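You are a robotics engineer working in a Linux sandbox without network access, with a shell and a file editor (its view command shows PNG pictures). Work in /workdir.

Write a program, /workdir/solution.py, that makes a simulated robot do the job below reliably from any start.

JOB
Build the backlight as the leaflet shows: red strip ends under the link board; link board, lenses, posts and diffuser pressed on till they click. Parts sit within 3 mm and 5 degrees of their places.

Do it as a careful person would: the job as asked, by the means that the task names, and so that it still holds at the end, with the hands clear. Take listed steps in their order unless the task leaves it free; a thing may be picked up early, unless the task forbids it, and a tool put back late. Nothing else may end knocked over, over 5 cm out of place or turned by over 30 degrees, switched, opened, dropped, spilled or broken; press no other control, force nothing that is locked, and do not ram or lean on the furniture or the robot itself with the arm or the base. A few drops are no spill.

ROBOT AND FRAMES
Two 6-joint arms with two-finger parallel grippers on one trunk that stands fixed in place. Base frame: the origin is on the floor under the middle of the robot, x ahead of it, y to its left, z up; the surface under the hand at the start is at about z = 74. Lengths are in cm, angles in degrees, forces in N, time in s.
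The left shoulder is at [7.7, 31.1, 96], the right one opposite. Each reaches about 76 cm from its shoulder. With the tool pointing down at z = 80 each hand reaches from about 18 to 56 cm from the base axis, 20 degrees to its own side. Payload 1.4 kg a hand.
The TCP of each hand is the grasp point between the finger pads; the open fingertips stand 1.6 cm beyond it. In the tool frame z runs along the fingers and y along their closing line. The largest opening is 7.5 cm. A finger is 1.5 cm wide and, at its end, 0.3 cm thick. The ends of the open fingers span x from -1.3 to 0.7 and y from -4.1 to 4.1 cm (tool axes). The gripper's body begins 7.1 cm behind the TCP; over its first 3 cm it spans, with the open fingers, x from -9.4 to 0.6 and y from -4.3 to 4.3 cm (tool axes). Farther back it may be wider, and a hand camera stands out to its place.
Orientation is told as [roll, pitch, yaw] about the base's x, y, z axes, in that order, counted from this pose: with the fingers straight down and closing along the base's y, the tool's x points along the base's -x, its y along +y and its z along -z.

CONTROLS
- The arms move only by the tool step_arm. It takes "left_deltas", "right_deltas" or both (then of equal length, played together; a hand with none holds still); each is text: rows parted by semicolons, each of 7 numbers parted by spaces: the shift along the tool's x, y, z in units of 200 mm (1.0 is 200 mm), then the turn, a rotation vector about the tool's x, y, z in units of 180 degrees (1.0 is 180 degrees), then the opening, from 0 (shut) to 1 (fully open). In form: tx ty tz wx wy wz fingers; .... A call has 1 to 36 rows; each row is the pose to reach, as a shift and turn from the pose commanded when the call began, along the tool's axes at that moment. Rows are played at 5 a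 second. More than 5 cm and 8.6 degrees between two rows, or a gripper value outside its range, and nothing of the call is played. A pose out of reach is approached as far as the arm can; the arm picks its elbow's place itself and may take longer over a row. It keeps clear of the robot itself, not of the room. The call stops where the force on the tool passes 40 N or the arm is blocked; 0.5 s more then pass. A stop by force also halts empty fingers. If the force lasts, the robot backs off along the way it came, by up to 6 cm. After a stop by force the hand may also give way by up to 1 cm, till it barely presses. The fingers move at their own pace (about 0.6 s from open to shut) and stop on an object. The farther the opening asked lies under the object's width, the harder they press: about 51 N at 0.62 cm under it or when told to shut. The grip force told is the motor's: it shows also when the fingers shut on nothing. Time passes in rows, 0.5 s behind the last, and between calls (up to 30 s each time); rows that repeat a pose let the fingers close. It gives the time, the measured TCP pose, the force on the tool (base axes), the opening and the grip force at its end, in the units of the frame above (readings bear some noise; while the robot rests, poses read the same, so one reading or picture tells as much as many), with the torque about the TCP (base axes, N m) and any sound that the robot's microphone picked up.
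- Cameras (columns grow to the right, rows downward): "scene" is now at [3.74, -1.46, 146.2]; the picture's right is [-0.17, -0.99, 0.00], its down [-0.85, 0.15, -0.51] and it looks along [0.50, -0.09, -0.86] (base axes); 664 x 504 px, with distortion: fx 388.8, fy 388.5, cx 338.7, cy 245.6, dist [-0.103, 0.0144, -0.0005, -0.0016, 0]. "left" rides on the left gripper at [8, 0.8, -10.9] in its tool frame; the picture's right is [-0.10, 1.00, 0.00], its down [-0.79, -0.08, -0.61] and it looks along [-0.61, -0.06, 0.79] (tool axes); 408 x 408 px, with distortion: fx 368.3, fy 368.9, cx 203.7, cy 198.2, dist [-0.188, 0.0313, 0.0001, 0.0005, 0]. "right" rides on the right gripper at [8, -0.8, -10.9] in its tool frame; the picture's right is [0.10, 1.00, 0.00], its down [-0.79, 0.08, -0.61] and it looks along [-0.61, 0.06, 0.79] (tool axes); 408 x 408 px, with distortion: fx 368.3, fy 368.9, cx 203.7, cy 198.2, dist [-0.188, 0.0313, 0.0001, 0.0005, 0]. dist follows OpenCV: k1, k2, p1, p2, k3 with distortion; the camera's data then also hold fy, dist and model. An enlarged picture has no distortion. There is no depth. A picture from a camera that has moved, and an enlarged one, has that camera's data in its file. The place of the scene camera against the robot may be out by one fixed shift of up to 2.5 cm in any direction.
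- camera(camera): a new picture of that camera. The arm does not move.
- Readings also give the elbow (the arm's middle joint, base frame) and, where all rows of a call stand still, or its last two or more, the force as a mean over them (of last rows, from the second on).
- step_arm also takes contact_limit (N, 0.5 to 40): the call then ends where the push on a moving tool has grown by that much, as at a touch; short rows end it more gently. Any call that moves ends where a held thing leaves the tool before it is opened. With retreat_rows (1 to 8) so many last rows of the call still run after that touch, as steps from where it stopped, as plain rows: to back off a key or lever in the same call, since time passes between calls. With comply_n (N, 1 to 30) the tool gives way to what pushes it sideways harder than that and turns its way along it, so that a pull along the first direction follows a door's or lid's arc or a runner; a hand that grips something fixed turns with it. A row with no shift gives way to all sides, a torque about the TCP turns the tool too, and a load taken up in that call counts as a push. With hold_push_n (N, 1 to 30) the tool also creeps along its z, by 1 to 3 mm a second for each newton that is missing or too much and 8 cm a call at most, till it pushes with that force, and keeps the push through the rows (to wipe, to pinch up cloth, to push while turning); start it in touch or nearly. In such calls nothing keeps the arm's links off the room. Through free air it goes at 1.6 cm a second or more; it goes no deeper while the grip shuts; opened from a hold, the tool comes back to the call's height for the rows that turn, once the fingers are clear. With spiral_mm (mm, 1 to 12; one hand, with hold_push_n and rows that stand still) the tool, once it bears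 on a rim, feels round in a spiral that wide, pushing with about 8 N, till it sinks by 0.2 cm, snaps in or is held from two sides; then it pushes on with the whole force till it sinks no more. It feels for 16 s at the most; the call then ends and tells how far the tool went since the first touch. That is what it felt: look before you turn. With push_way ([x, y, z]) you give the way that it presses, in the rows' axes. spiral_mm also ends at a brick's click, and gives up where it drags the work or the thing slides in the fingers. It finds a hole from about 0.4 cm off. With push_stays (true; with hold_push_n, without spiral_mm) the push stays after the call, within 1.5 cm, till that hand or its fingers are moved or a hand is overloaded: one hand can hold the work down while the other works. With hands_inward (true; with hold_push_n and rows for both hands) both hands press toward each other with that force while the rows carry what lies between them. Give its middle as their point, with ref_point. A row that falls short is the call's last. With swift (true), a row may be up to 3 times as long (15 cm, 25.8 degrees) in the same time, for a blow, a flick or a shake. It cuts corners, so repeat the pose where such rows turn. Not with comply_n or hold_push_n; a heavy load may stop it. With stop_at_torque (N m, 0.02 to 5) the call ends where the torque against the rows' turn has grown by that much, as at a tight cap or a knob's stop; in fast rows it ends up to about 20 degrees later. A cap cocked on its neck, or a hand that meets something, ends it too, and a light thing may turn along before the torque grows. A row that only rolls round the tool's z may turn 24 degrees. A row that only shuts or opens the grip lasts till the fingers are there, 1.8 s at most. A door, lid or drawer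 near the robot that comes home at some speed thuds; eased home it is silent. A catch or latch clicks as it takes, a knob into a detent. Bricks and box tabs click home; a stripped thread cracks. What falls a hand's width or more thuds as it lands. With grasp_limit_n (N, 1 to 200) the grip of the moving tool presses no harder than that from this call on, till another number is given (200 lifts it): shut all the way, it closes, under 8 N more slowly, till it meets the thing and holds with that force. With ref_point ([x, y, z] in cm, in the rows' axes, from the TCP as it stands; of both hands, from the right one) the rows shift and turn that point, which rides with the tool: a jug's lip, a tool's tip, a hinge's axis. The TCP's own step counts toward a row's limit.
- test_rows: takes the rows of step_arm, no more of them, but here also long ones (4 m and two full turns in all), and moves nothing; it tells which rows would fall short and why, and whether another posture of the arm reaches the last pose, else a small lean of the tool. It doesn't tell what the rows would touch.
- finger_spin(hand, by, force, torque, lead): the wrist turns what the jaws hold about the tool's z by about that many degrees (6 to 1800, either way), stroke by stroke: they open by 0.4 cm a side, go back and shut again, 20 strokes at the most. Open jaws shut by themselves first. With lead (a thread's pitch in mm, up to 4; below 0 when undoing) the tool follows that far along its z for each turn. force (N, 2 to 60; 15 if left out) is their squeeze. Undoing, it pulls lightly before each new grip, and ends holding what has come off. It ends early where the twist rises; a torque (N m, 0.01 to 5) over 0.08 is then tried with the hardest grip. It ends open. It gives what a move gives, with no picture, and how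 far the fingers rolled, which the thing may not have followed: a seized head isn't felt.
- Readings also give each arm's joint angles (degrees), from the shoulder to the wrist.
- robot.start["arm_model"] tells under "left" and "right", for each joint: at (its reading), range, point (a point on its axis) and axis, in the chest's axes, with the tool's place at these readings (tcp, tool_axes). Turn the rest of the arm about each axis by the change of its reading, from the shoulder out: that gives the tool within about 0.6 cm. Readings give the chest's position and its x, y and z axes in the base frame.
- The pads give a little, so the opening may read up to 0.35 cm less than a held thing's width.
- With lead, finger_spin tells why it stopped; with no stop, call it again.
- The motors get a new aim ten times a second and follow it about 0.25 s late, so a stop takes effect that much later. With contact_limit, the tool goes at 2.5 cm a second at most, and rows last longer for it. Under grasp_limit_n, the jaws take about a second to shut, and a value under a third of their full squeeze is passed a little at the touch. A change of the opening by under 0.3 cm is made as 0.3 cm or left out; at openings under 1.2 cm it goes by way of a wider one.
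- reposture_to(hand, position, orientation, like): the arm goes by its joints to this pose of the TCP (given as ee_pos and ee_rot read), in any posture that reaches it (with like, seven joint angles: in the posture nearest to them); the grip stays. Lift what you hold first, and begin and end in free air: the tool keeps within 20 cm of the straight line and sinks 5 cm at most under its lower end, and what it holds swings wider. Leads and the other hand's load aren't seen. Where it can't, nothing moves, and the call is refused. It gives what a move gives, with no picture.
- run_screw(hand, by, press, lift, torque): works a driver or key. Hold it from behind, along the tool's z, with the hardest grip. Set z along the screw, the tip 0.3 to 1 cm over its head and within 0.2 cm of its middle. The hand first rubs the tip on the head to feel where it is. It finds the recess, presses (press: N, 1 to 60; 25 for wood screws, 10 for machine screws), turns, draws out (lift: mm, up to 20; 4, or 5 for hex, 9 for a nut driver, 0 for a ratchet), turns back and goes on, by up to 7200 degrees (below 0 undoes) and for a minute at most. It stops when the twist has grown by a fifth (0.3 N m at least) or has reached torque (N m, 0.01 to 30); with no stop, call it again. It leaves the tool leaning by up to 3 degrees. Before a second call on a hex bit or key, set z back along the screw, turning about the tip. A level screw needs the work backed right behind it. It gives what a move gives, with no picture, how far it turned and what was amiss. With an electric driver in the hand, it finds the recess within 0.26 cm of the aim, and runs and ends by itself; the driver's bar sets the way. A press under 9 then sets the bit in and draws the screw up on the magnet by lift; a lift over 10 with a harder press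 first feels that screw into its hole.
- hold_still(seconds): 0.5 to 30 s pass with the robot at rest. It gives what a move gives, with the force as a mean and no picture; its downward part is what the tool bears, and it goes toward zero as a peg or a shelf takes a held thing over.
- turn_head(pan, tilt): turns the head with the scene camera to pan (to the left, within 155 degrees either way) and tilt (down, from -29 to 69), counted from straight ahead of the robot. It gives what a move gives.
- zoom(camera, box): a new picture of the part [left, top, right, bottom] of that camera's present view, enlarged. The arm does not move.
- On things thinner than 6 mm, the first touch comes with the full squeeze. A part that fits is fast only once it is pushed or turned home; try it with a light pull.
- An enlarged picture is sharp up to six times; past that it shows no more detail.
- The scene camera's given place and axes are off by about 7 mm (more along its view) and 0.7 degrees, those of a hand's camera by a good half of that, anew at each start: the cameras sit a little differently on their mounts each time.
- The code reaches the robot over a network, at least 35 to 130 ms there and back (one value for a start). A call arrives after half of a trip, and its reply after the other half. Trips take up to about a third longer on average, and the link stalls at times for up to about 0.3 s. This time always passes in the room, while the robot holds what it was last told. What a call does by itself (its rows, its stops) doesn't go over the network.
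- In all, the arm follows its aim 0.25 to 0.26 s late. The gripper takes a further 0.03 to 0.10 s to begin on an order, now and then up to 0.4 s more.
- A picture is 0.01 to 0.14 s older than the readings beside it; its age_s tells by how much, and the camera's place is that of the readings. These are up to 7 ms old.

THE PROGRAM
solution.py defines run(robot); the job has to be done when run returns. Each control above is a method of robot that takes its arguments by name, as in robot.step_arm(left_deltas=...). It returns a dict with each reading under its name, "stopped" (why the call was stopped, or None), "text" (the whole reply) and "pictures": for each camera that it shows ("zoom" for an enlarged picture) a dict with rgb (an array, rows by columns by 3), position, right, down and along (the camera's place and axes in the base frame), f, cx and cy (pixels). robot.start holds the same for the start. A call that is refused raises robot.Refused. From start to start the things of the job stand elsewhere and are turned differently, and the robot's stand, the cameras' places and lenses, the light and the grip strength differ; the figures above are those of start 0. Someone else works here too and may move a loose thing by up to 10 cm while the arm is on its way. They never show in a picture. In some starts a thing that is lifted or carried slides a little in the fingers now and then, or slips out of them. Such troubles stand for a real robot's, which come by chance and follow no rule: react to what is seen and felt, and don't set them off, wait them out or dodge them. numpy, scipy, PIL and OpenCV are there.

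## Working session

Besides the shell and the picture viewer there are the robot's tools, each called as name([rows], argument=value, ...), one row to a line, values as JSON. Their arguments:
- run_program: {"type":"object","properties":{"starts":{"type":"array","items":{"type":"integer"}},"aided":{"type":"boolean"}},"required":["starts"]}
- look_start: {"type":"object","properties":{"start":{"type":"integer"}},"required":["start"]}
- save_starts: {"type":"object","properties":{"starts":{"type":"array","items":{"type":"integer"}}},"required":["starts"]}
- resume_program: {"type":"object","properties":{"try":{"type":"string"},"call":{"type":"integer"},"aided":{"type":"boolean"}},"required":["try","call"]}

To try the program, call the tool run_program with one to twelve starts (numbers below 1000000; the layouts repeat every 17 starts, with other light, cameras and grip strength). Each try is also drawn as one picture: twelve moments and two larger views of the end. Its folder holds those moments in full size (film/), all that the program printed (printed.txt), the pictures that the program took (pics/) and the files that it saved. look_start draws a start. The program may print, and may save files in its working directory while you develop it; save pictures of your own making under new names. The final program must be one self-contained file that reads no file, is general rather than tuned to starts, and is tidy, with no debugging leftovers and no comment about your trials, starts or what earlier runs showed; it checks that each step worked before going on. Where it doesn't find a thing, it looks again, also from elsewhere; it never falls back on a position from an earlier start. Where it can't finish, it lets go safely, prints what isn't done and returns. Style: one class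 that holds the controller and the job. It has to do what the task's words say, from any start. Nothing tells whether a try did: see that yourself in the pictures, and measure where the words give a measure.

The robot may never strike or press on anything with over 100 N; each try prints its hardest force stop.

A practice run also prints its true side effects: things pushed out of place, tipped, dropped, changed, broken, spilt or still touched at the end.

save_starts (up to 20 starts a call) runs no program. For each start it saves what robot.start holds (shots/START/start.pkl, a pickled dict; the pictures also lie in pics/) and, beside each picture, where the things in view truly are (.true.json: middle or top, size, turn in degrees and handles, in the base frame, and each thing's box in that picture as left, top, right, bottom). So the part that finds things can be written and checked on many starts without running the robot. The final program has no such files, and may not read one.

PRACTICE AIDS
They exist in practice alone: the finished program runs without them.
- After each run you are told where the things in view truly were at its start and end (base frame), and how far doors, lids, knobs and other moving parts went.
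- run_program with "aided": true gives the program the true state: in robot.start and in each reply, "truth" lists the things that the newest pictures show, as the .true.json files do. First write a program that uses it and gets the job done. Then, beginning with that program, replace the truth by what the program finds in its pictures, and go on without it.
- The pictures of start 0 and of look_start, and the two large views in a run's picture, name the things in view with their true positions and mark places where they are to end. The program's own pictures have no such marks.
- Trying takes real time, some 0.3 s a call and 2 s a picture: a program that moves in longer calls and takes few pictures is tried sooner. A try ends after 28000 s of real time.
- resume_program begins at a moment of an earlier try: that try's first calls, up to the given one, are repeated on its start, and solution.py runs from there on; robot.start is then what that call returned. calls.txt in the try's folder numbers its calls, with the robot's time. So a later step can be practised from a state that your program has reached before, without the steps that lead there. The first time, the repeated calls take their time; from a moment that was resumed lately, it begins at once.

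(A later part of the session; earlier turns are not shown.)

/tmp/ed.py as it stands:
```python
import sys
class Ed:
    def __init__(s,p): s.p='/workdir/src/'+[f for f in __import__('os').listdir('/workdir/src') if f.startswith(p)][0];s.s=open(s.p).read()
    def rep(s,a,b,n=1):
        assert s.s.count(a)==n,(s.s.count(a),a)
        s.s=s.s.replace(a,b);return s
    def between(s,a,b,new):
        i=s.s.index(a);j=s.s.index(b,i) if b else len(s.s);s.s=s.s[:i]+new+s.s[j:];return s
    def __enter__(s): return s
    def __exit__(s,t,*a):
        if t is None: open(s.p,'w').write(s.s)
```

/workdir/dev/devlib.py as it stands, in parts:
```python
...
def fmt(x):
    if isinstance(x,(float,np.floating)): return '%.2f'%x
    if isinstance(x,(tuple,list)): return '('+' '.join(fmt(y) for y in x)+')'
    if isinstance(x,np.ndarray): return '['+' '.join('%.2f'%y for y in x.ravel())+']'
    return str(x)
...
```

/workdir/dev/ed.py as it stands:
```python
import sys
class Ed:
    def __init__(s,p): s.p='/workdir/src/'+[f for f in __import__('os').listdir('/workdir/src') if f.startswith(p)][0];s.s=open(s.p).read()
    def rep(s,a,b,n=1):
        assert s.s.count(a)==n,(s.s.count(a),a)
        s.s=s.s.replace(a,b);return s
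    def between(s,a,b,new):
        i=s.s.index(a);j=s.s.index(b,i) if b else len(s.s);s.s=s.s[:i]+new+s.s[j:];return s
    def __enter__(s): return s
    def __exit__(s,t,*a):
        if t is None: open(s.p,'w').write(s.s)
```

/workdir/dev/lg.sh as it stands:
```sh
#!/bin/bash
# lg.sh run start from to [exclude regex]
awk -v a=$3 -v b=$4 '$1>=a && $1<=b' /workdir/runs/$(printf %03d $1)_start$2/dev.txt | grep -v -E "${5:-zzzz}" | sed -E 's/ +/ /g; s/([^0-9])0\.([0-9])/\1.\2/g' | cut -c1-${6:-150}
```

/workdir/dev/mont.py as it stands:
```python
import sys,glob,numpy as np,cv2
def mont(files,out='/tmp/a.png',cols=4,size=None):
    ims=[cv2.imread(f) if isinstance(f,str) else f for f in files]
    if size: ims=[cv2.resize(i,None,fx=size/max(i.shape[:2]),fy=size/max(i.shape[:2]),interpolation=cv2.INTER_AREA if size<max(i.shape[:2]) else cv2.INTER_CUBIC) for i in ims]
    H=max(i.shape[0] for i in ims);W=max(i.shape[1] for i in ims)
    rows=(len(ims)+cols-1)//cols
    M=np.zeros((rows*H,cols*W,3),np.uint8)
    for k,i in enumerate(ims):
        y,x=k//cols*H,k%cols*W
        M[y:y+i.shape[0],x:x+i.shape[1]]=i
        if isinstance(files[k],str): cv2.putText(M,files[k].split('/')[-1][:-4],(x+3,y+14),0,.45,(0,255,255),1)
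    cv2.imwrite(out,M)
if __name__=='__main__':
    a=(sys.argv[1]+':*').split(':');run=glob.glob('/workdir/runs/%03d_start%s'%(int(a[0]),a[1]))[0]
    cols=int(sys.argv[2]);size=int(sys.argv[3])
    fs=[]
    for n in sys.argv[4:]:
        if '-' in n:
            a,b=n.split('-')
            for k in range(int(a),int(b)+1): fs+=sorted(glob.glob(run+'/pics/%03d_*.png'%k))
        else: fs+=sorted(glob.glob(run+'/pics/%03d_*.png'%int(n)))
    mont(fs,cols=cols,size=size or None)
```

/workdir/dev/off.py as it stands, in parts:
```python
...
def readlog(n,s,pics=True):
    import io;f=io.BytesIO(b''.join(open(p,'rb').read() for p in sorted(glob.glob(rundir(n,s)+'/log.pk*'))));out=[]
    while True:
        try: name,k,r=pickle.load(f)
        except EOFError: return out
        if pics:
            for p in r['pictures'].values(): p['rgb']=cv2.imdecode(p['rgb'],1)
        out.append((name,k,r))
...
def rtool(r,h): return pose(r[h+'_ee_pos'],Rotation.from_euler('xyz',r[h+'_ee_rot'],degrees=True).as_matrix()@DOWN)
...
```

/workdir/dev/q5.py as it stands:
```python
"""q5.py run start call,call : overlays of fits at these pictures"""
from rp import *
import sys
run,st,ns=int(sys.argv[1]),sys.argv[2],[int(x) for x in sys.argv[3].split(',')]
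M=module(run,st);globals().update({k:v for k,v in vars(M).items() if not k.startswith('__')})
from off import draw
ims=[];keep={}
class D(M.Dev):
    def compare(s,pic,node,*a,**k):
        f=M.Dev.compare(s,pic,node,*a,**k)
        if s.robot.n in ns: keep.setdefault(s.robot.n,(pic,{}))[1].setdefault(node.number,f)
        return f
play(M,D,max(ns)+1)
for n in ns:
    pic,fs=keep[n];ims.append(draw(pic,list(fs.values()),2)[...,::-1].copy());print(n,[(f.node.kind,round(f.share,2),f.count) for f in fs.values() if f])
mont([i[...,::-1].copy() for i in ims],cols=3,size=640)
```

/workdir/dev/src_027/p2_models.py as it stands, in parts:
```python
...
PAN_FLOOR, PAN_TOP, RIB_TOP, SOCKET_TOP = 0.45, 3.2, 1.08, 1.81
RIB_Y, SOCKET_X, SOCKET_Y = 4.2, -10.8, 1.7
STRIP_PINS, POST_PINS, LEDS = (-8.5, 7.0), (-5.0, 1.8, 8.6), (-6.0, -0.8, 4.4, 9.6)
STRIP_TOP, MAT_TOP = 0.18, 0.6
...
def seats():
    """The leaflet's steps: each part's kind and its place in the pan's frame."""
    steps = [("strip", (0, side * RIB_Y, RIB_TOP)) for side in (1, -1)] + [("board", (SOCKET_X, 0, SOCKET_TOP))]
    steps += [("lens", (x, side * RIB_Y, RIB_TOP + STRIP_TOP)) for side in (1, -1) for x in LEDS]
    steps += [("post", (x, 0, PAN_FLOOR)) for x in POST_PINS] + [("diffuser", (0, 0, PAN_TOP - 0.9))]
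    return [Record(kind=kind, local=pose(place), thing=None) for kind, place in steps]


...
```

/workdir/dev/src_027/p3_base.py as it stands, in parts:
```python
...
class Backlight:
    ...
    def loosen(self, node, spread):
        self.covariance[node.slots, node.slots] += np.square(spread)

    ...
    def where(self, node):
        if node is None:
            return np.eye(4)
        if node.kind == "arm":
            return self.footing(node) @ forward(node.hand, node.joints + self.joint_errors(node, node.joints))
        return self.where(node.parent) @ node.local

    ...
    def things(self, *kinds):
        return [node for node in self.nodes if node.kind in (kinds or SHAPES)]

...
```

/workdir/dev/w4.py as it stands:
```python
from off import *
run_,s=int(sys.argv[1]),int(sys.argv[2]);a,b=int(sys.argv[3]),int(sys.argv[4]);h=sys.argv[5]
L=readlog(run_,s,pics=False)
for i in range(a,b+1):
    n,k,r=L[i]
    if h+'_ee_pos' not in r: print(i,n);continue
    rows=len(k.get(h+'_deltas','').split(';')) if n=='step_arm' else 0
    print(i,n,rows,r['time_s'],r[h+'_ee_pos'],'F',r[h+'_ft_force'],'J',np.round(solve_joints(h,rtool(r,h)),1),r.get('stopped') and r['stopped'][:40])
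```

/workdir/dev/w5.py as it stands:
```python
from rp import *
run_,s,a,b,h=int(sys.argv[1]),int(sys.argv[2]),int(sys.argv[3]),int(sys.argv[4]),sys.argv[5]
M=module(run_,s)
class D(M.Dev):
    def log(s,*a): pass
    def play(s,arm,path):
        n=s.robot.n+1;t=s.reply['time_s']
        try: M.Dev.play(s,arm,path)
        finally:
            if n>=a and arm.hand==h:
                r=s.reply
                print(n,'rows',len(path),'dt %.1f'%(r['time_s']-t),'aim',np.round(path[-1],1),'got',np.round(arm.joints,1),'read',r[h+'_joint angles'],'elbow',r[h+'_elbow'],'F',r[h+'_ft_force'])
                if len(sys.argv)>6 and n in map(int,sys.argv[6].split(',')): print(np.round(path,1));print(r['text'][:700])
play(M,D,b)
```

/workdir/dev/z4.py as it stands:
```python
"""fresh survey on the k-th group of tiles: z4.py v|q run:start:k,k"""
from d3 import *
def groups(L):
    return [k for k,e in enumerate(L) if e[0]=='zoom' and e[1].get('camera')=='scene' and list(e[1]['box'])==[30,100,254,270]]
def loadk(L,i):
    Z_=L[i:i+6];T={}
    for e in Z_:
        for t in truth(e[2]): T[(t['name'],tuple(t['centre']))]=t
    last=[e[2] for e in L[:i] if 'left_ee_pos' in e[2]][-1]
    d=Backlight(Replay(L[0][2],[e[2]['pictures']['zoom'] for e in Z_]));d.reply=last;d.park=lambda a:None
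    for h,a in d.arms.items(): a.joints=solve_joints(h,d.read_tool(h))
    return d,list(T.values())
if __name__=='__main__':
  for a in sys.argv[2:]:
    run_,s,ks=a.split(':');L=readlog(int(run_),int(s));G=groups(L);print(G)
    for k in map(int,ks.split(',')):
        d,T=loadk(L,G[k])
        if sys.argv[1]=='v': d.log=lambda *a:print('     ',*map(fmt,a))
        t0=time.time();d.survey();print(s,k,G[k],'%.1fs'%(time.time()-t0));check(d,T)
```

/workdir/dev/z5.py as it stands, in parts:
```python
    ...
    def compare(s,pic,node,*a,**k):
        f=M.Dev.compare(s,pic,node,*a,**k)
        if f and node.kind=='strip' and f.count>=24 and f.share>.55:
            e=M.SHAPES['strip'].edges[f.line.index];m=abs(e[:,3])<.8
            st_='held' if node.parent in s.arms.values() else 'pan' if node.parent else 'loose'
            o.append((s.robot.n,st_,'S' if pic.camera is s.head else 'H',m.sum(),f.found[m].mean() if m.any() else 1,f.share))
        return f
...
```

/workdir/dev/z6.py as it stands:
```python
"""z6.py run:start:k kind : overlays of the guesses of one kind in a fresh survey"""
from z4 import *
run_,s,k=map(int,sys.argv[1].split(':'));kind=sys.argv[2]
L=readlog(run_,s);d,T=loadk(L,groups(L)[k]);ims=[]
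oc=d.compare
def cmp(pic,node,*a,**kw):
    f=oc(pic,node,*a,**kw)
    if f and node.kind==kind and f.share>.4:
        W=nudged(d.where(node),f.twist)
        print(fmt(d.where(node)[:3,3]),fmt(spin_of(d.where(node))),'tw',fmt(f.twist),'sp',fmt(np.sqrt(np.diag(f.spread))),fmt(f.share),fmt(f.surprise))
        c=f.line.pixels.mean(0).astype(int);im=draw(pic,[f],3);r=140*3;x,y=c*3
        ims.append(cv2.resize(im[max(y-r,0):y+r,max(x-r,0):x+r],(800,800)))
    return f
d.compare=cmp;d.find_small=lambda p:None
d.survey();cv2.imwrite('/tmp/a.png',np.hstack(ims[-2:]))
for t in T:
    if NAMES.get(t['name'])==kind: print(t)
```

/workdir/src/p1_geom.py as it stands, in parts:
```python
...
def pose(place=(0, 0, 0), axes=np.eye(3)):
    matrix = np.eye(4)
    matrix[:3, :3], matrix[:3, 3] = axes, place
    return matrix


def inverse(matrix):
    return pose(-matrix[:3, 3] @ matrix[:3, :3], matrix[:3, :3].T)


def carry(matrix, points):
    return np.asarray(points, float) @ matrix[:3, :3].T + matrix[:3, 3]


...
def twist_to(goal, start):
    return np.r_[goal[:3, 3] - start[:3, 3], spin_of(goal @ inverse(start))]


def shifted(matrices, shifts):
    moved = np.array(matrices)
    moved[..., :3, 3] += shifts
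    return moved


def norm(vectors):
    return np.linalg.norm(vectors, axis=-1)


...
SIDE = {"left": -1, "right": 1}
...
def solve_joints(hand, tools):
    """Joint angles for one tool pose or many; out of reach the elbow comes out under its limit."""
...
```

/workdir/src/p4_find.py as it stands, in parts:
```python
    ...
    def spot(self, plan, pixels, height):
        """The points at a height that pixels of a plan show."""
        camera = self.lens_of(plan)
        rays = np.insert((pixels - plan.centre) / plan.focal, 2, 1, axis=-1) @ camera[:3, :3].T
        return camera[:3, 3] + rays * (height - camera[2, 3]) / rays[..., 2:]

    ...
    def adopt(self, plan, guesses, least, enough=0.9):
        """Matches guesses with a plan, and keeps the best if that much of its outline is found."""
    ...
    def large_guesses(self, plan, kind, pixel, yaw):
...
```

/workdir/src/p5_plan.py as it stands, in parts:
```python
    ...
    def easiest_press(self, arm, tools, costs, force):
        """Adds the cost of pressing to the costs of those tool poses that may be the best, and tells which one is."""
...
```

View /tmp/a.png

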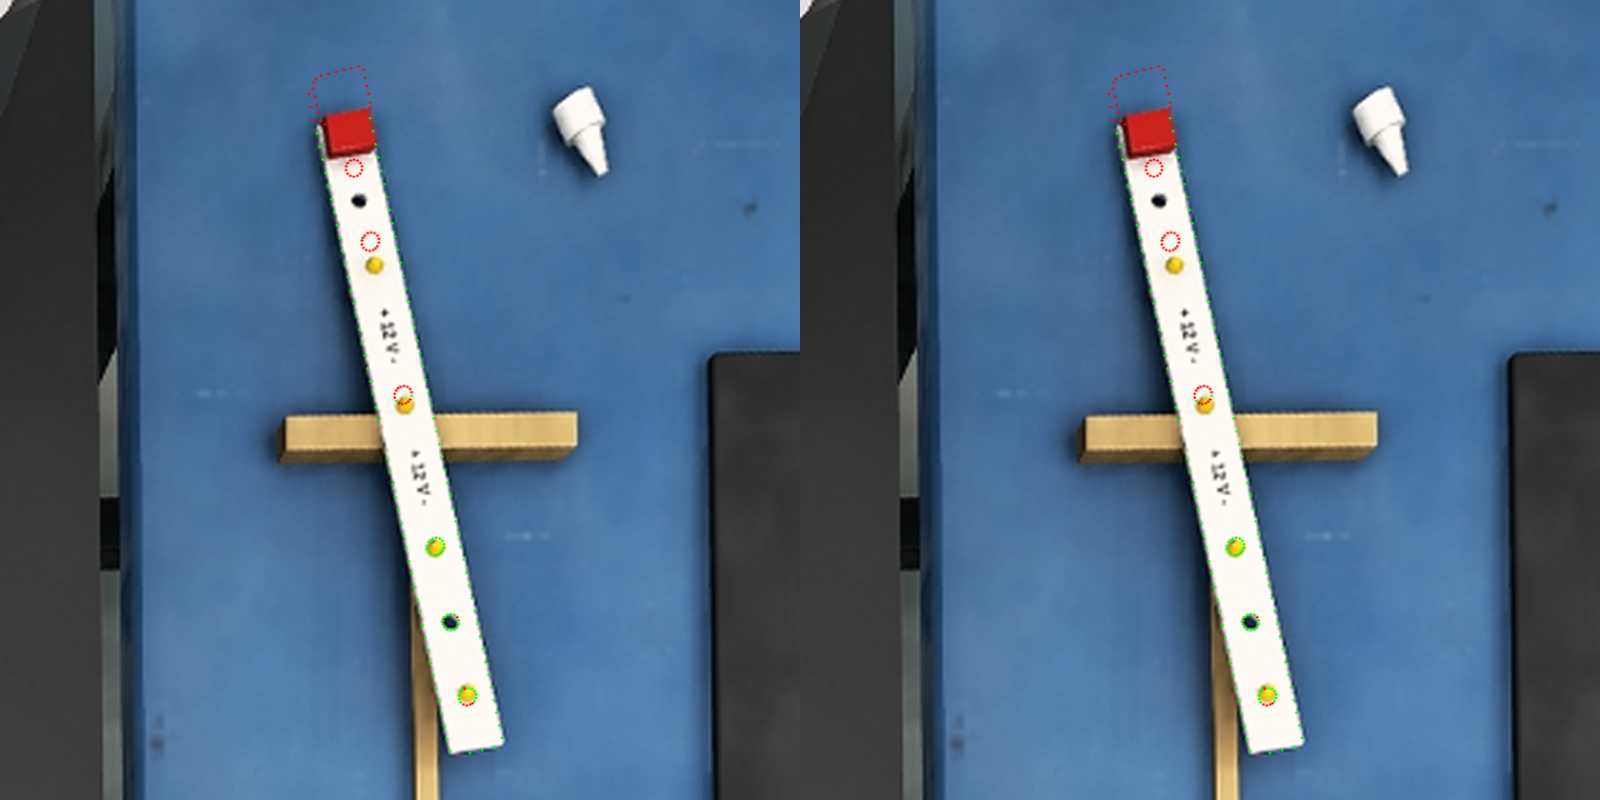

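```bash
cd /workdir/dev; export PYTHONPATH=$PYTHONPATH:.; cat > /tmp/e2.py <<'EOF'
from ed import Ed
with Ed('p4') as e:
    e.rep('''        for shift in 0.3 * np.array([0 * X, X, -X, Y, -Y]):
''','''        for shift in [*(0.3 * np.array([0 * X, X, -X, Y, -Y])), *np.outer((-1.8, 1.8) if kind == "strip" else (), axes[:, 0])]:
''')
with Ed('p2') as e:
    e.between('def seats():','@functools.lru_cache(maxsize=None)\ndef turns','''def seats():
    """The leaflet's steps: each part's kind, its place in the pan's frame, and the seat of the part that bears it."""
    def seat(kind, place, bearer=None):
        return Record(kind=kind, local=pose(place), bearer=bearer, thing=None)
    strips = [seat("strip", (0, side * RIB_Y, RIB_TOP)) for side in (1, -1)]
    lenses = [seat("lens", carry(strip.local, (x, 0, STRIP_TOP)), strip) for strip in strips for x in LEDS]
    posts = [seat("post", (x, 0, PAN_FLOOR)) for x in POST_PINS]
    return [*strips, seat("board", (SOCKET_X, 0, SOCKET_TOP)), *lenses, *posts, seat("diffuser", (0, 0, PAN_TOP - 0.9))]


''')
with Ed('p3') as e:
    e.rep('''DETOUR, DRAG =''','''PLAY = np.array([0.05, 0.025, 0, 0, 0, 0.1])    # of a strip on its pins, and of the lenses on it
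DETOUR, DRAG =''')
with Ed('p5') as e:
    e.rep('''    def effort(self, arm, tools):''','''    def site(self, seat):
        """Where a part belongs; a lens follows its strip."""
        frame = self.where(seat.bearer.thing) @ inverse(seat.bearer.local) if seat.bearer else self.where(self.pan)
        return frame @ seat.local

    def effort(self, arm, tools):''')
    e.rep('tools = self.where(self.pan) @ seat.local @ ways @ grasp.hold','tools = self.site(seat) @ ways @ grasp.hold')
    e.rep('goal = carry(self.where(self.pan), seat.local[:3, 3])','goal = carry(self.where(self.pan), seat.local[:3, 3])')
    e.rep('''        best = self.easiest_press(''','''        costs += 30 * (seat.kind == "board" and abs(grasp.hold[1, 3]) > 2.5)    # pressed at one end, it jams
        best = self.easiest_press(''')
with Ed('p6') as e:
    e.rep('shifted(self.where(self.pan) @ seat.local @ turn, height * Z)','shifted(self.site(seat) @ turn, height * Z)')
    e.rep('''        fits = [self.compare(picture, node) for node in self.things() if self.pan in (node, node.parent)]
''','''        for node in self.things("strip", "lens") if thing.kind == "lens" else ():
            self.loosen(node, PLAY * (node.parent is self.pan))
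        fits = [self.compare(picture, node) for node in self.things() if self.pan in (node, node.parent)]
''')
with Ed('p7') as e:
    e.rep('for _ in range(30):','for _ in range(40):')
    e.rep('self.mishaps > 9','self.mishaps > 13')
EOF
python /tmp/e2.py; python z6.py 27:53:0 strip | cut -c1-200 | head; (python d3.py q 14:12,15,5,9 13:16 12:11,14,2,4,6 8:1,7,8,12,16 > /tmp/d3a.txt 2>&1 &); python d3.py q 9:0,3,5,9,10,13,15 27:48,49,51,52,53,54,55,59,61,62,63 2>&1 | cut -c1-200; cat /tmp/d3a.txt | cut -c1-200
```

```text
[26.17 -4.92 74.00] [0.00 -0.00 104.00] tw [-0.06 0.12 0.02 -0.02 0.02 0.02] sp [0.30 0.30 0.07 0.12 0.29 1.40] 1.00 0.27
[26.17 -4.92 74.00] [0.00 -0.00 104.00] tw [-0.06 0.12 0.02 -0.02 0.02 0.02] sp [0.30 0.30 0.07 0.12 0.29 1.40] 1.00 0.27
[29.61 32.12 75.22] [2.55 3.69 -79.96] tw [0.16 0.78 -0.35 -0.98 -0.39 3.45] sp [0.53 0.53 0.31 0.84 3.39 2.46] 0.66 6.80
[29.63 32.12 75.20] [0.00 -0.00 -80.00] tw [0.06 0.57 -0.04 -0.11 0.08 2.05] sp [0.30 0.30 0.10 0.24 0.91 1.39] 0.70 6.07
[29.66 32.17 75.10] [2.45 2.92 -79.97] tw [0.43 0.81 -0.94 -3.59 -5.70 1.48] sp [0.48 0.48 0.31 0.84 3.39 2.22] 0.81 34.43
[29.63 32.12 75.20] [0.00 -0.00 -80.00] tw [0.06 0.57 -0.04 -0.11 0.08 2.05] sp [0.30 0.30 0.10 0.24 0.91 1.39] 0.70 6.07
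{'name': 'light strip', 'centre': [25.1, -6.6, 74.4], 'size': [23.0, 1.8, 0.7], 'yaw': 103.0, 'tilt': 0, 'foot_top_z': [74.0, 74.7]}
{'name': 'light strip', 'centre': [29.1, 30.5, 75.6], 'size': [23.0, 1.8, 0.7], 'yaw': -81.0, 'tilt': 6, 'foot_top_z': [74.0, 77.3]}
0 21.4s
    {} 
3 20.7s
    {} 
5 22.3s
    {} post [36.1, 6.5, 74.6] err [-0.07  0.01 -0.13] tilt 90/90 ax 88
9 21.9s
    {} 
10 20.2s
    {} 
13 16.7s
    {} 
15 17.5s
    {} 
48 17.5s
    {} strip [30.2, 27.8, 75.1] err [-0.1   0.1  -0.03] tilt 9/4 ax 5
     post [40.7, 33.4, 75.2] err [-0.14  0.09  0.08] tilt 89/90 ax 66
49 19.7s
    {} 
51 20.0s
    {} 
52 19.3s
    {} 
53 18.2s
    {} strip [29.1, 30.5, 75.6] err [ 0.37  0.48 -0.08] tilt 0/6 ax 6
54 17.6s
    {} 
55 17.9s
    {} strip [34.6, 35.7, 75.6] err [ 0.57  0.36 -0.64] tilt 1/0 ax 1
59 17.1s
    {} strip [23.8, 16.3, 74.9] err [ 0.27  0.2  -0.41] tilt 41/43 ax 2
     post [57.4, 6.3, 74.7] err [ 0.36 -0.01 -0.18] tilt 85/86 ax 1
61 19.6s
    {} 
62 17.2s
    {} 
63 18.1s
    {} strip [41.9, 33.5, 74.8] err [ 0.37  0.2  -0.18] tilt 5/4 ax 1
     post [54.9, 43.6, 75.2] err [0.42 0.08 0.02] tilt 90/90 ax 91
     post [53.1, 27.2, 75.2] err [0.28 0.06 0.02] tilt 90/90 ax 90
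     post [56.5, 24.4, 75.2] err [ 0.22 -0.05  0.04] tilt 90/90 ax 91
12 22.2s
    {} strip [41.9, 33.5, 74.8] err [ 0.44  0.27 -0.28] tilt 5/4 ax 1
     post [54.9, 43.6, 75.2] err [0.45 0.08 0.01] tilt 90/90 ax 91
     post [53.1, 27.2, 75.2] err [0.29 0.08 0.01] tilt 90/90 ax 89
     post [56.5, 24.4, 75.2] err [ 0.21 -0.04  0.05] tilt 89/90 ax 91
15 20.9s
    {} 
5 20.0s
    {} post [36.1, 6.5, 74.6] err [-0.03  0.01 -0.2 ] tilt 92/90 ax 89
9 20.6s
    {} 
16 20.6s
    {'strip': 1} 
11 17.4s
    {} 
14 18.0s
    {} strip [30.2, 27.8, 75.1] err [-0.1   0.08 -0.08] tilt 10/4 ax 6
     post [40.7, 33.4, 75.2] err [-0.15  0.07  0.07] tilt 89/90 ax 66
2 18.3s
    {} strip [29.1, 30.5, 75.6] err [ 0.47  0.38 -0.3 ] tilt 6/6 ax 0
4 20.4s
    {} strip [34.6, 35.7, 75.6] err [ 0.54  0.33 -0.64] tilt 1/0 ax 1
6 20.6s
    {} strip [21.4, 28.3, 75.6] err [ 0.36  0.24 -0.34] tilt 6/6 ax 0
1 20.8s
    {} 
7 18.2s
    {} 
8 17.8s
    {} 
12 18.4s
    {} strip [41.9, 33.5, 74.8] err [ 0.43  0.27 -0.28] tilt 5/4 ax 1
     post [54.9, 43.6, 75.2] err [ 0.44  0.09 -0.  ] tilt 90/90 ax 92
     post [53.1, 27.2, 75.2] err [0.28 0.08 0.01] tilt 90/90 ax 90
     post [56.5, 24.4, 75.2] err [ 0.21 -0.04  0.05] tilt 89/90 ax 91
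16 17.6s
    {'strip': 1} 
```

```bash
cd /workdir/dev; export PYTHONPATH=$PYTHONPATH:.; cat > /tmp/e3.py <<'EOF'
from ed import Ed
with Ed('p2') as e:
    e.rep('''def settle(body, where, heights):
    """Lowers a shape onto the heights and lets it tip, with its middle kept over one spot."""''',
'''def settle(body, where, heights, balance=0):
    """Lowers a shape onto the heights and lets it tip; its weight acts at its middle, or that far along its x."""''')
    e.rep('linprog((1, 0, 0), ','linprog((1, *(balance * where[:2, 0])), ')
    e.rep('''                                bounds=[(None, None), (-0.3, 0.3), (-0.3, 0.3)]).x''','''                                bounds=[(None, None), (-0.3, 0.3), (-0.3, 0.3)]).x''')
with Ed('p4') as e:
    e.between('        for shift in [*(0.3','            where = shifted(where, self.spot','''        trials = [(0.3 * way, 0) for way in (0 * X, X, -X, Y, -Y)] + [(0, -4), (0, 3)] * (kind == "strip")
        for shift, balance in trials:
            where = settle(body, shifted(start, shift), heights, balance)
''')
EOF
python /tmp/e3.py; python z6.py 27:53:0 strip | cut -c1-200 | head;  (python d3.py q 12:14,2,4,6 8:7,8,12 > /tmp/d3a.txt 2>&1 &); python d3.py q 27:48,53,55,59,63,67 2>&1 | grep -v '^ *post' | cut -c1-200; sleep 25; grep -v '^ *post' /tmp/d3a.txt | cut -c1-200
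```

```text
[26.17 -4.92 74.00] [0.00 -0.00 104.00] tw [-0.06 0.12 0.02 -0.02 0.02 0.02] sp [0.30 0.30 0.07 0.12 0.29 1.40] 1.00 0.27
[26.17 -4.92 74.00] [0.00 -0.00 104.00] tw [-0.06 0.12 0.02 -0.02 0.02 0.02] sp [0.30 0.30 0.07 0.12 0.29 1.40] 1.00 0.27
[29.61 32.12 75.22] [2.55 3.69 -79.96] tw [0.16 0.78 -0.35 -0.98 -0.39 3.45] sp [0.53 0.53 0.31 0.84 3.39 2.46] 0.66 6.80
[29.59 32.05 75.30] [-5.71 -4.16 -79.91] tw [0.09 0.36 -0.03 -0.09 1.14 -0.85] sp [0.72 0.72 0.31 0.84 3.39 3.30] 1.00 0.46
[29.59 32.05 75.30] [-5.71 -4.16 -79.91] tw [0.09 0.36 -0.03 -0.09 1.14 -0.85] sp [0.72 0.72 0.31 0.84 3.39 3.30] 1.00 0.46
{'name': 'light strip', 'centre': [25.1, -6.6, 74.4], 'size': [23.0, 1.8, 0.7], 'yaw': 103.0, 'tilt': 0, 'foot_top_z': [74.0, 74.7]}
{'name': 'light strip', 'centre': [29.1, 30.5, 75.6], 'size': [23.0, 1.8, 0.7], 'yaw': -81.0, 'tilt': 6, 'foot_top_z': [74.0, 77.3]}
48 19.2s
    {} strip [30.2, 27.8, 75.1] err [-0.1   0.1  -0.03] tilt 9/4 ax 5
53 21.4s
    {} 
55 20.1s
    {} strip [34.6, 35.7, 75.6] err [ 0.57  0.36 -0.64] tilt 1/0 ax 1
59 18.3s
    {} strip [23.8, 16.3, 74.9] err [ 0.27  0.2  -0.4 ] tilt 41/43 ax 2
63 19.4s
    {} post [54.9, 43.6, 75.2] err [0.42 0.08 0.02] tilt 90/90 ax 91
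67 19.7s
    {'rack': 1, 'strip': 1} strip [23.0, 15.8, 75.6] err [ 0.41  0.35 -1.25] tilt 0/0 ax 0
     MISSING light strip [17.6, 15.8, 75.6]
14 21.0s
    {} strip [30.2, 27.8, 75.1] err [-0.1   0.07 -0.05] tilt 9/4 ax 5
2 25.8s
    {} 
4 21.3s
    {} strip [34.6, 35.7, 75.6] err [ 0.54  0.33 -0.64] tilt 1/0 ax 1
6 19.4s
    {} 
7 20.2s
    {} 
8 18.6s
    {} 
12 18.0s
    {} post [54.9, 43.6, 75.2] err [ 0.43  0.09 -0.  ] tilt 90/90 ax 92
```

```bash
cd /workdir/dev; export PYTHONPATH=$PYTHONPATH:.; python - <<'EOF'
from ed import Ed
with Ed('p4') as e:
    e.rep('''                thing = self.adopt(plan, self.large_guesses(plan, kind, pixel, yaw), 0.6, 0.9 + (kind == "pan"))
''','''                guesses = self.large_guesses(plan, kind, pixel, yaw)
                thing = self.adopt(plan, guesses, 0.55 if kind == "rack" else 0.6, 0.9 + (kind == "pan"))
''')
EOF
bash lg.sh 27 51 88 104 'guess|peak|blot|seat \(|hold \(' 130;  bash lg.sh 27 51 150 192 'blot|seat \(|hold \(|guess (lens|post)' 130 | head -50; bash lg.sh 27 51 495 530 'blot|seat \(|hold \(|guess' 130 | head -30
```

```text
89 141 true err [.11 .13 -.13] tilt 1/5
89 141 miss .46 [.02 -.23 .00 .03 .23 -.05]
91 142 true err [.09 .33 -.02] tilt 1/4
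91 142 miss .46 [.16 .09 .00 .74 .03 .02]
93 144 true err [.04 .30 -.05] tilt 1/4
93 144 miss .44 [.08 .09 .00 .78 .40 .11]
94 145 down [-.08 -.09 .42 -.67 -.50 -.13]
95 145 true err [-.00 .16 -.06] tilt 1/4
95 145 seen down [-.06 -.07 .44 -.72 -.60 -.19]
96 147 down [-.00 .05 .25 -.63 -.46 .23]
97 147 true err [.08 .20 -.04] tilt 1/4
97 147 seen down [-.02 .00 .25 -.71 -.48 .12]
98 149 pushed [-.04 .01 .21 -.63 -.52 .10]
102 154 check True .61 [-.03 -.13 .29 -2.82 -1.03 -.68]
102 154 NOTE the strip is not down on its place
104 158 pick strip right [42.54 -21.67 75.36] .65 1.14 1.80 [.02 .00 1.23] 3.04 False
152 214 peak board .95
152 214 guess board [67.43 12.75 74.00] .00 .91
152 214 SURVEY moved False {}
152 214 pick board left [67.42 12.98 74.00] 10.06 20.08 1.60 [.00 4.68 1.83] 36.12 False
154 224 obs False mat 13 [53.47 11.18 73.98] .06 35 s1
154 224 obs False lens 38 [62.80 -7.77 74.03] .28 43 s1
154 224 obs False lens 38 [62.80 -7.77 74.03] .68 27 s14
154 224 obs False lens 50 [66.15 4.06 74.00] .30 45 s7
154 224 obs False lens 50 [66.15 4.06 74.00] .55 41 s4
154 224 obs False board 99 [67.42 12.98 74.00] .05 155 s3
154 224 obs False board 99 [67.42 12.98 74.00] .27 115 s18
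154 224 peak board .23
154 224 guess board [60.95 18.75 74.56] 8.52 .34
154 224 guess board [60.99 18.75 74.56] .26 .14
154 224 guess board [60.53 19.06 75.36] 90.69 .25
154 224 guess board [60.54 19.05 75.37] 95.67 .35
154 224 guess board [60.99 19.45 75.36] 90.39 .10
154 224 guess board [60.78 19.23 75.63] 179.73 .13
154 224 guess board [60.82 19.22 75.62] 171.89 .30
154 224 peak board .15
154 224 peak board .15
154 224 peak board .15
154 224 peak board .14
154 224 peak board .14
154 224 NOTE the board does not lie as it did
163 238 peak board .95
163 238 guess board [67.43 12.75 74.00] .00 .89
163 238 guess board [66.74 12.49 74.80] 90.53 .50
163 238 guess board [67.23 12.84 74.80] 90.53 .41
163 238 guess board [67.01 12.67 75.07] 180.00 .41
163 238 SURVEY moved False {}
163 238 pick board left [67.41 12.98 74.00] 16.12 26.13 1.60 [.00 4.68 1.83] 36.11 False
165 248 obs False mat 13 [53.46 11.18 73.98] .18 35 s6
165 248 obs False lens 229 [62.81 -7.78 74.00] .40 43 s0
165 248 obs True lens 229 [64.15 -6.85 73.51] .74 46 s15
165 248 obs False lens 231 [66.14 4.05 74.00] .24 44 s14
165 248 obs False lens 231 [66.14 4.05 74.00] .45 47 s8
165 248 obs False board 227 [67.42 12.98 74.00] .03 154 s1
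165 248 obs False board 227 [67.42 12.98 74.00] .80 75 s39
165 248 peak board .13
165 248 peak board .13
165 248 peak board .13
165 248 peak board .13
165 248 peak board .06
165 248 peak board .06
165 248 NOTE the board does not lie as it did
174 263 obs False lens 229 [64.14 -6.85 73.50] .47 51 s12
174 263 obs False lens 321 [62.01 10.57 75.03] .18 49 s5
174 263 peak board .95
174 263 guess board [67.43 12.75 74.00] .00 .93
495 760 ==== SEAT 10 lens
495 760 pick lens left [66.14 4.07 74.00] 6.20 20.65 1.80 [-.60 .17 1.80] 42.48 False
498 769 obs False lens 384 [66.14 4.07 74.00] .45 49 s2
498 769 NOTE the lens needs another grasp
502 774 obs False mat 13 [53.47 11.19 73.98] .03 55 s1
502 774 NOTE no lens can be reached
511 782 SURVEY moved False {}
511 782 pick lens left [66.14 4.06 74.00] 12.32 26.80 1.80 [-.55 .30 1.80] 42.05 False
513 788 obs False lens 423 [66.14 4.06 74.00] .31 51 s1
513 788 obs False lens 423 [66.14 4.06 74.00] .58 47 s12
513 788 NOTE the lens does not lie as it did
522 798 SURVEY moved False {}
522 798 pick lens right [66.13 4.06 74.00] 7.37 22.10 1.80 [-.60 -.43 1.73] 47.99 False
529 813 at grasp [-.02 .01 .02 .05 .01 .04]
530 813 target err [-.08 .21 -.01] tilt 1/0
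```

```bash
cd /workdir/dev; export PYTHONPATH=$PYTHONPATH:.; python q5.py 27 51 154,187,498,513 2>&1 | sed 's/np.float64//g' | tail -12
```

```text
154 [('mat', (0.06), 35), ('lens', (0.28), 43), ('lens', (0.3), 45), ('board', (0.05), 155), ('board', (0.37), 89), ('board', (0.18), 93), ('board', (0.3), 83), ('board', (0.39), 80), ('board', (0.11), 94), ('board', (0.14), 64), ('board', (0.31), 68), ('lens', (0.27), 46), ('lens', (0.16), 51), ('lens', (0.37), 51), ('lens', (0.39), 51), ('post', (0.33), 101), ('post', (0.35), 100), ('post', (0.33), 102), ('post', (0.26), 98), ('post', (0.41), 101), ('post', (0.4), 94), ('lens', (0.31), 45), ('lens', (0.17), 52), ('lens', (0.3), 51), ('lens', (0.49), 38), ('post', (0.25), 99), ('post', (0.23), 102), ('post', (0.27), 102), ('lens', (0.29), 44), ('lens', (0.12), 51), ('lens', (0.35), 27), ('lens', (0.3), 51), ('post', (0.35), 81), ('post', (0.44), 85), ('post', (0.22), 60), ('lens', (0.44), 25), ('lens', (0.6), 24), ('lens', (0.59), 23), ('post', (0.32), 77), ('post', (0.45), 77), ('post', (0.21), 82), ('lens', (0.21), 40), ('lens', (0.17), 31), ('lens', (0.43), 26), ('lens', (0.36), 40), ('post', (0.3), 95), ('post', (0.24), 101), ('post', (0.26), 91), ('lens', (0.25), 44), ('lens', (0.13), 52), ('lens', (0.24), 47), ('lens', (0.36), 41), ('lens', (0.37), 46), ('lens', (0.19), 52), ('lens', (0.38), 40), ('lens', (0.36), 44), ('post', (0.38), 84), ('post', (0.38), 91), ('post', (0.41), 90), ('lens', (0.3), 43), ('lens', (0.22), 41), ('lens', (0.52), 33), ('lens', (0.54), 41), ('post', (0.41), 94), ('post', (0.43), 84), ('post', (0.32), 77), ('lens', (0.28), 37), ('lens', (0.21), 39), ('lens', (0.44), 27), ('lens', (0.6), 28), ('post', (0.34), 95), ('post', (0.32), 102), ('post', (0.26), 102), ('post', (0.59), 85), ('post',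 (0.69), 76), ('post', (0.4), 102), ('post', (0.46), 102), ('post', (0.47), 93), ('lens', (0.45), 46), ('lens', (0.21), 51), ('lens', (0.53), 38), ('lens', (0.56), 38), ('lens', (0.33), 43), ('lens', (0.34), 45), ('lens', (0.28), 52), ('lens', (0.48), 27), ('lens', (0.32), 51), ('post', (0.42), 97), ('post', (0.34), 102), ('post', (0.37), 102), ('post', (0.4), 88), ('post', (0.23), 100), ('post', (0.36), 103), ('lens', (0.25), 46), ('lens', (0.16), 52), ('lens', (0.33), 51), ('lens', (0.4), 51), ('lens', (0.4), 51), ('post', (0.35), 101), ('post', (0.48), 102), ('post', (0.37), 84), ('lens', (0.37), 46), ('lens', (0.18), 51), ('lens', (0.46), 35), ('lens', (0.56), 30), ('post', (0.41), 91), ('post', (0.29), 101), ('post', (0.38), 102), ('lens', (0.36), 46), ('lens', (0.12), 40), ('lens', (0.41), 42), ('lens', (0.42), 28), ('lens', (0.26), 43), ('lens', (0.26), 25), ('lens', (0.65), 25), ('lens', (0.49), 27), ('post', (0.39), 63), ('post', (0.36), 82), ('post', (0.32), 73), ('lens', (0.35), 44), ('lens', (0.21), 51), ('lens', (0.53), 28), ('lens', (0.43), 38), ('post', (0.52), 80), ('post', (0.42), 98), ('post', (0.35), 98)]
187 [('mat', (1.0), 32), ('lens', (0.82), 28), ('lens', (0.86), 44), ('board', (0.87), 143)]
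498 [('mat', (0.01), 8), ('lens', (0.45), 49)]
513 [('lens', (0.31), 51), ('post', (0.34), 55), ('post', (0.41), 65), ('post', (0.28), 78), ('lens', (0.23), 40), ('lens', (0.2), 39), ('lens', (0.44), 30), ('lens', (0.44), 27), ('post', (0.37), 107), ('post', (0.35), 103), ('post', (0.51), 88), ('lens', (0.28), 46), ('lens', (0.23), 50), ('lens', (0.48), 51), ('lens', (0.4), 51), ('post', (0.56), 103), ('post', (0.38), 98), ('post', (0.59), 103), ('lens', (0.36), 51), ('lens', (0.21), 51), ('lens', (0.56), 51), ('lens', (0.57), 44), ('lens', (0.36), 46), ('lens', (0.21), 43), ('lens', (0.45), 38), ('lens', (0.36), 31), ('post', (0.4), 68), ('post', (0.41), 89), ('post', (0.39), 82), ('post', (0.37), 56), ('post', (0.37), 50), ('post', (0.29), 79), ('lens', (0.41), 23), ('lens', (0.43), 29), ('lens', (0.43), 29)]
```

View /tmp/a.png

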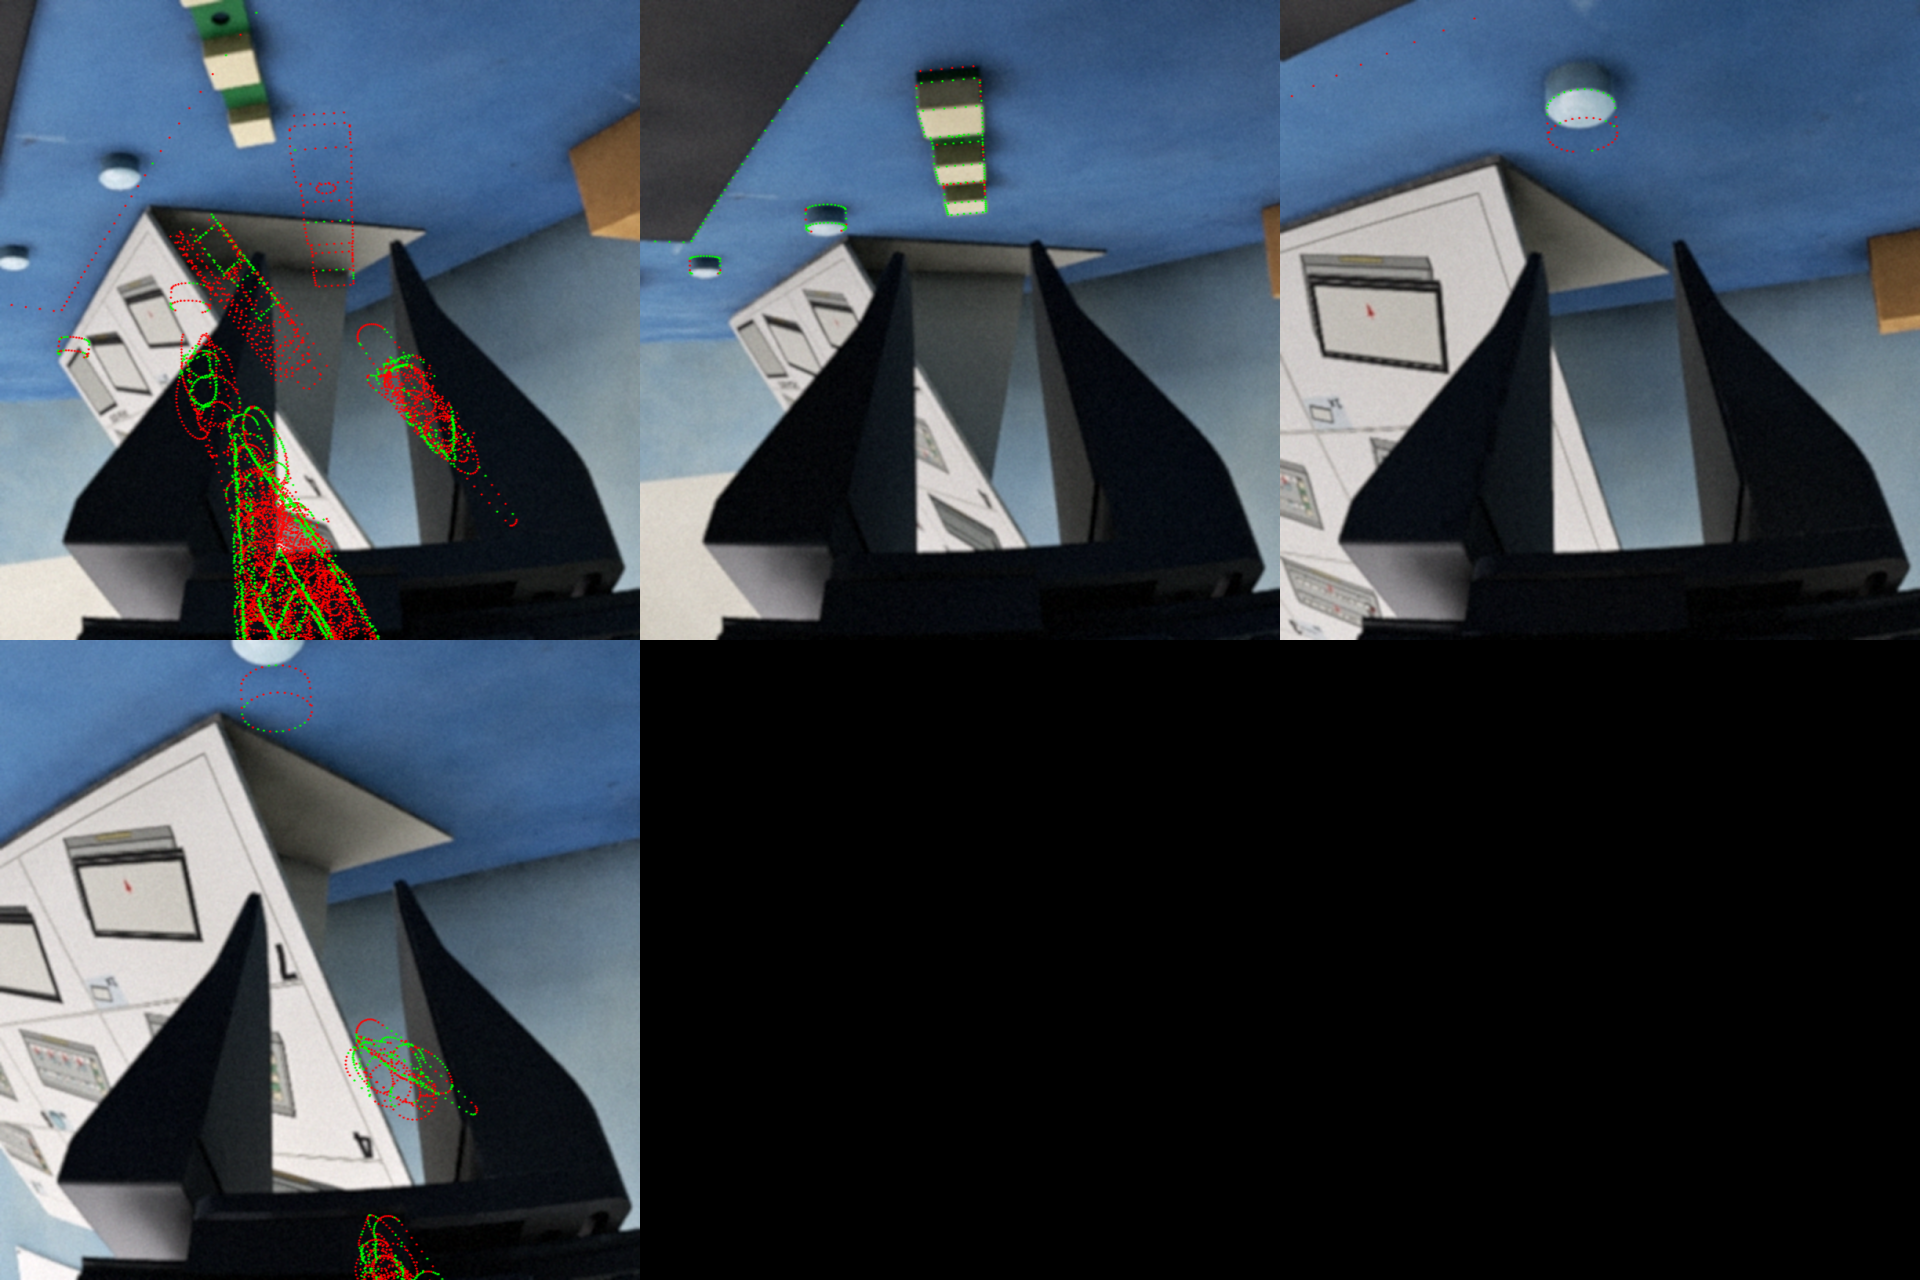

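```bash
cd /workdir/dev; export PYTHONPATH=$PYTHONPATH:.; cat > z7.py <<'EOF'
from off import *
for a in sys.argv[1:]:
  run_,s=map(int,a.split(':'))
  L=readlog(run_,s,False);st=L[0][2];mount={h:inverse(rtool(st,h))@pose(st['pictures'][h]['position'],np.array([st['pictures'][h][k] for k in('right','down','along')]).T) for h in SIDE}
  last=st;o=[];n=0
  for i,(name,k,r) in enumerate(L):
    if name=='camera' and k['camera'] in SIDE:
        h=k['camera'];p=r['pictures'][h];n+=1
        T=pose(p['position'],np.array([p[k] for k in('right','down','along')]).T)@inverse(mount[h])
        d=twist_to(T,rtool(last,h))
        if norm(d[:3])>.15: o.append('%d %s age %.2f J %s'%(i,fmt(d),p.get('age_s',0),fmt(solve_joints(h,T))))
    if 'left_ee_pos' in r: last=r
  print(s,n,[k for k in r][:0],'\n  '.join(o))
print([(name,list(r)) for name,k,r in L if name=='camera'][0])
EOF
python z7.py 27:51 27:53; python w4.py 27 51 153 155 left | cut -c1-250;  python w5.py 27 51 153 153 left | cut -c1-250
```

```text
51 100 [] 55 [-0.07 -0.07 -0.12 -0.06 0.13 0.06] age 0.13 J [57.17 56.89 58.16 60.03 84.81 -32.45]
  154 [0.13 -0.07 0.12 0.01 -0.37 -0.06] age 0.14 J [7.95 78.39 23.48 55.81 63.85 -37.63]
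  165 [0.18 -0.09 0.19 -0.04 -0.52 -0.06] age 0.13 J [7.94 79.47 21.39 56.88 63.76 -37.79]
  498 [0.15 -0.05 0.35 -0.07 -0.37 0.06] age 0.11 J [23.64 77.50 28.69 36.14 93.29 6.00]
  513 [-0.18 0.03 -0.28 0.27 0.43 -0.02] age 0.11 J [21.53 77.26 27.36 36.47 83.64 -5.08]
53 119 [] 109 [0.16 -0.12 0.14 -0.36 -0.00 0.01] age 0.02 J [50.98 83.86 13.76 77.56 81.96 -47.04]
  130 [-0.10 0.18 0.02 0.38 0.50 -0.00] age 0.05 J [56.81 50.64 73.94 58.75 89.47 -37.08]
('camera', ['stopped', 'text', 'taken', 'truth', 'pictures'])
153 step_arm 18 224.0 [63.4, 17.07, 78.95] F [3.0, -0.3, -1.5] J [  7.9  78.4  23.6  56.   63.8 -37.6] None
154 camera
155 step_arm 4 232.6 [63.77, 16.99, 79.61] F [1.3, -0.2, -0.4] J [  7.9  77.6  24.   55.3  63.7 -38. ] None
153 rows 18 dt 9.9 aim [  8.   76.4  24.5  54.3  63.  -38.3] got [  7.9  78.4  23.6  56.   63.8 -37.6] read [7.9, 78.4, 0.0, 23.7, 56.0, 63.8, -37.6] elbow [33.6, 26.19, 101.3] F [3.0, -0.3, -1.5]
```

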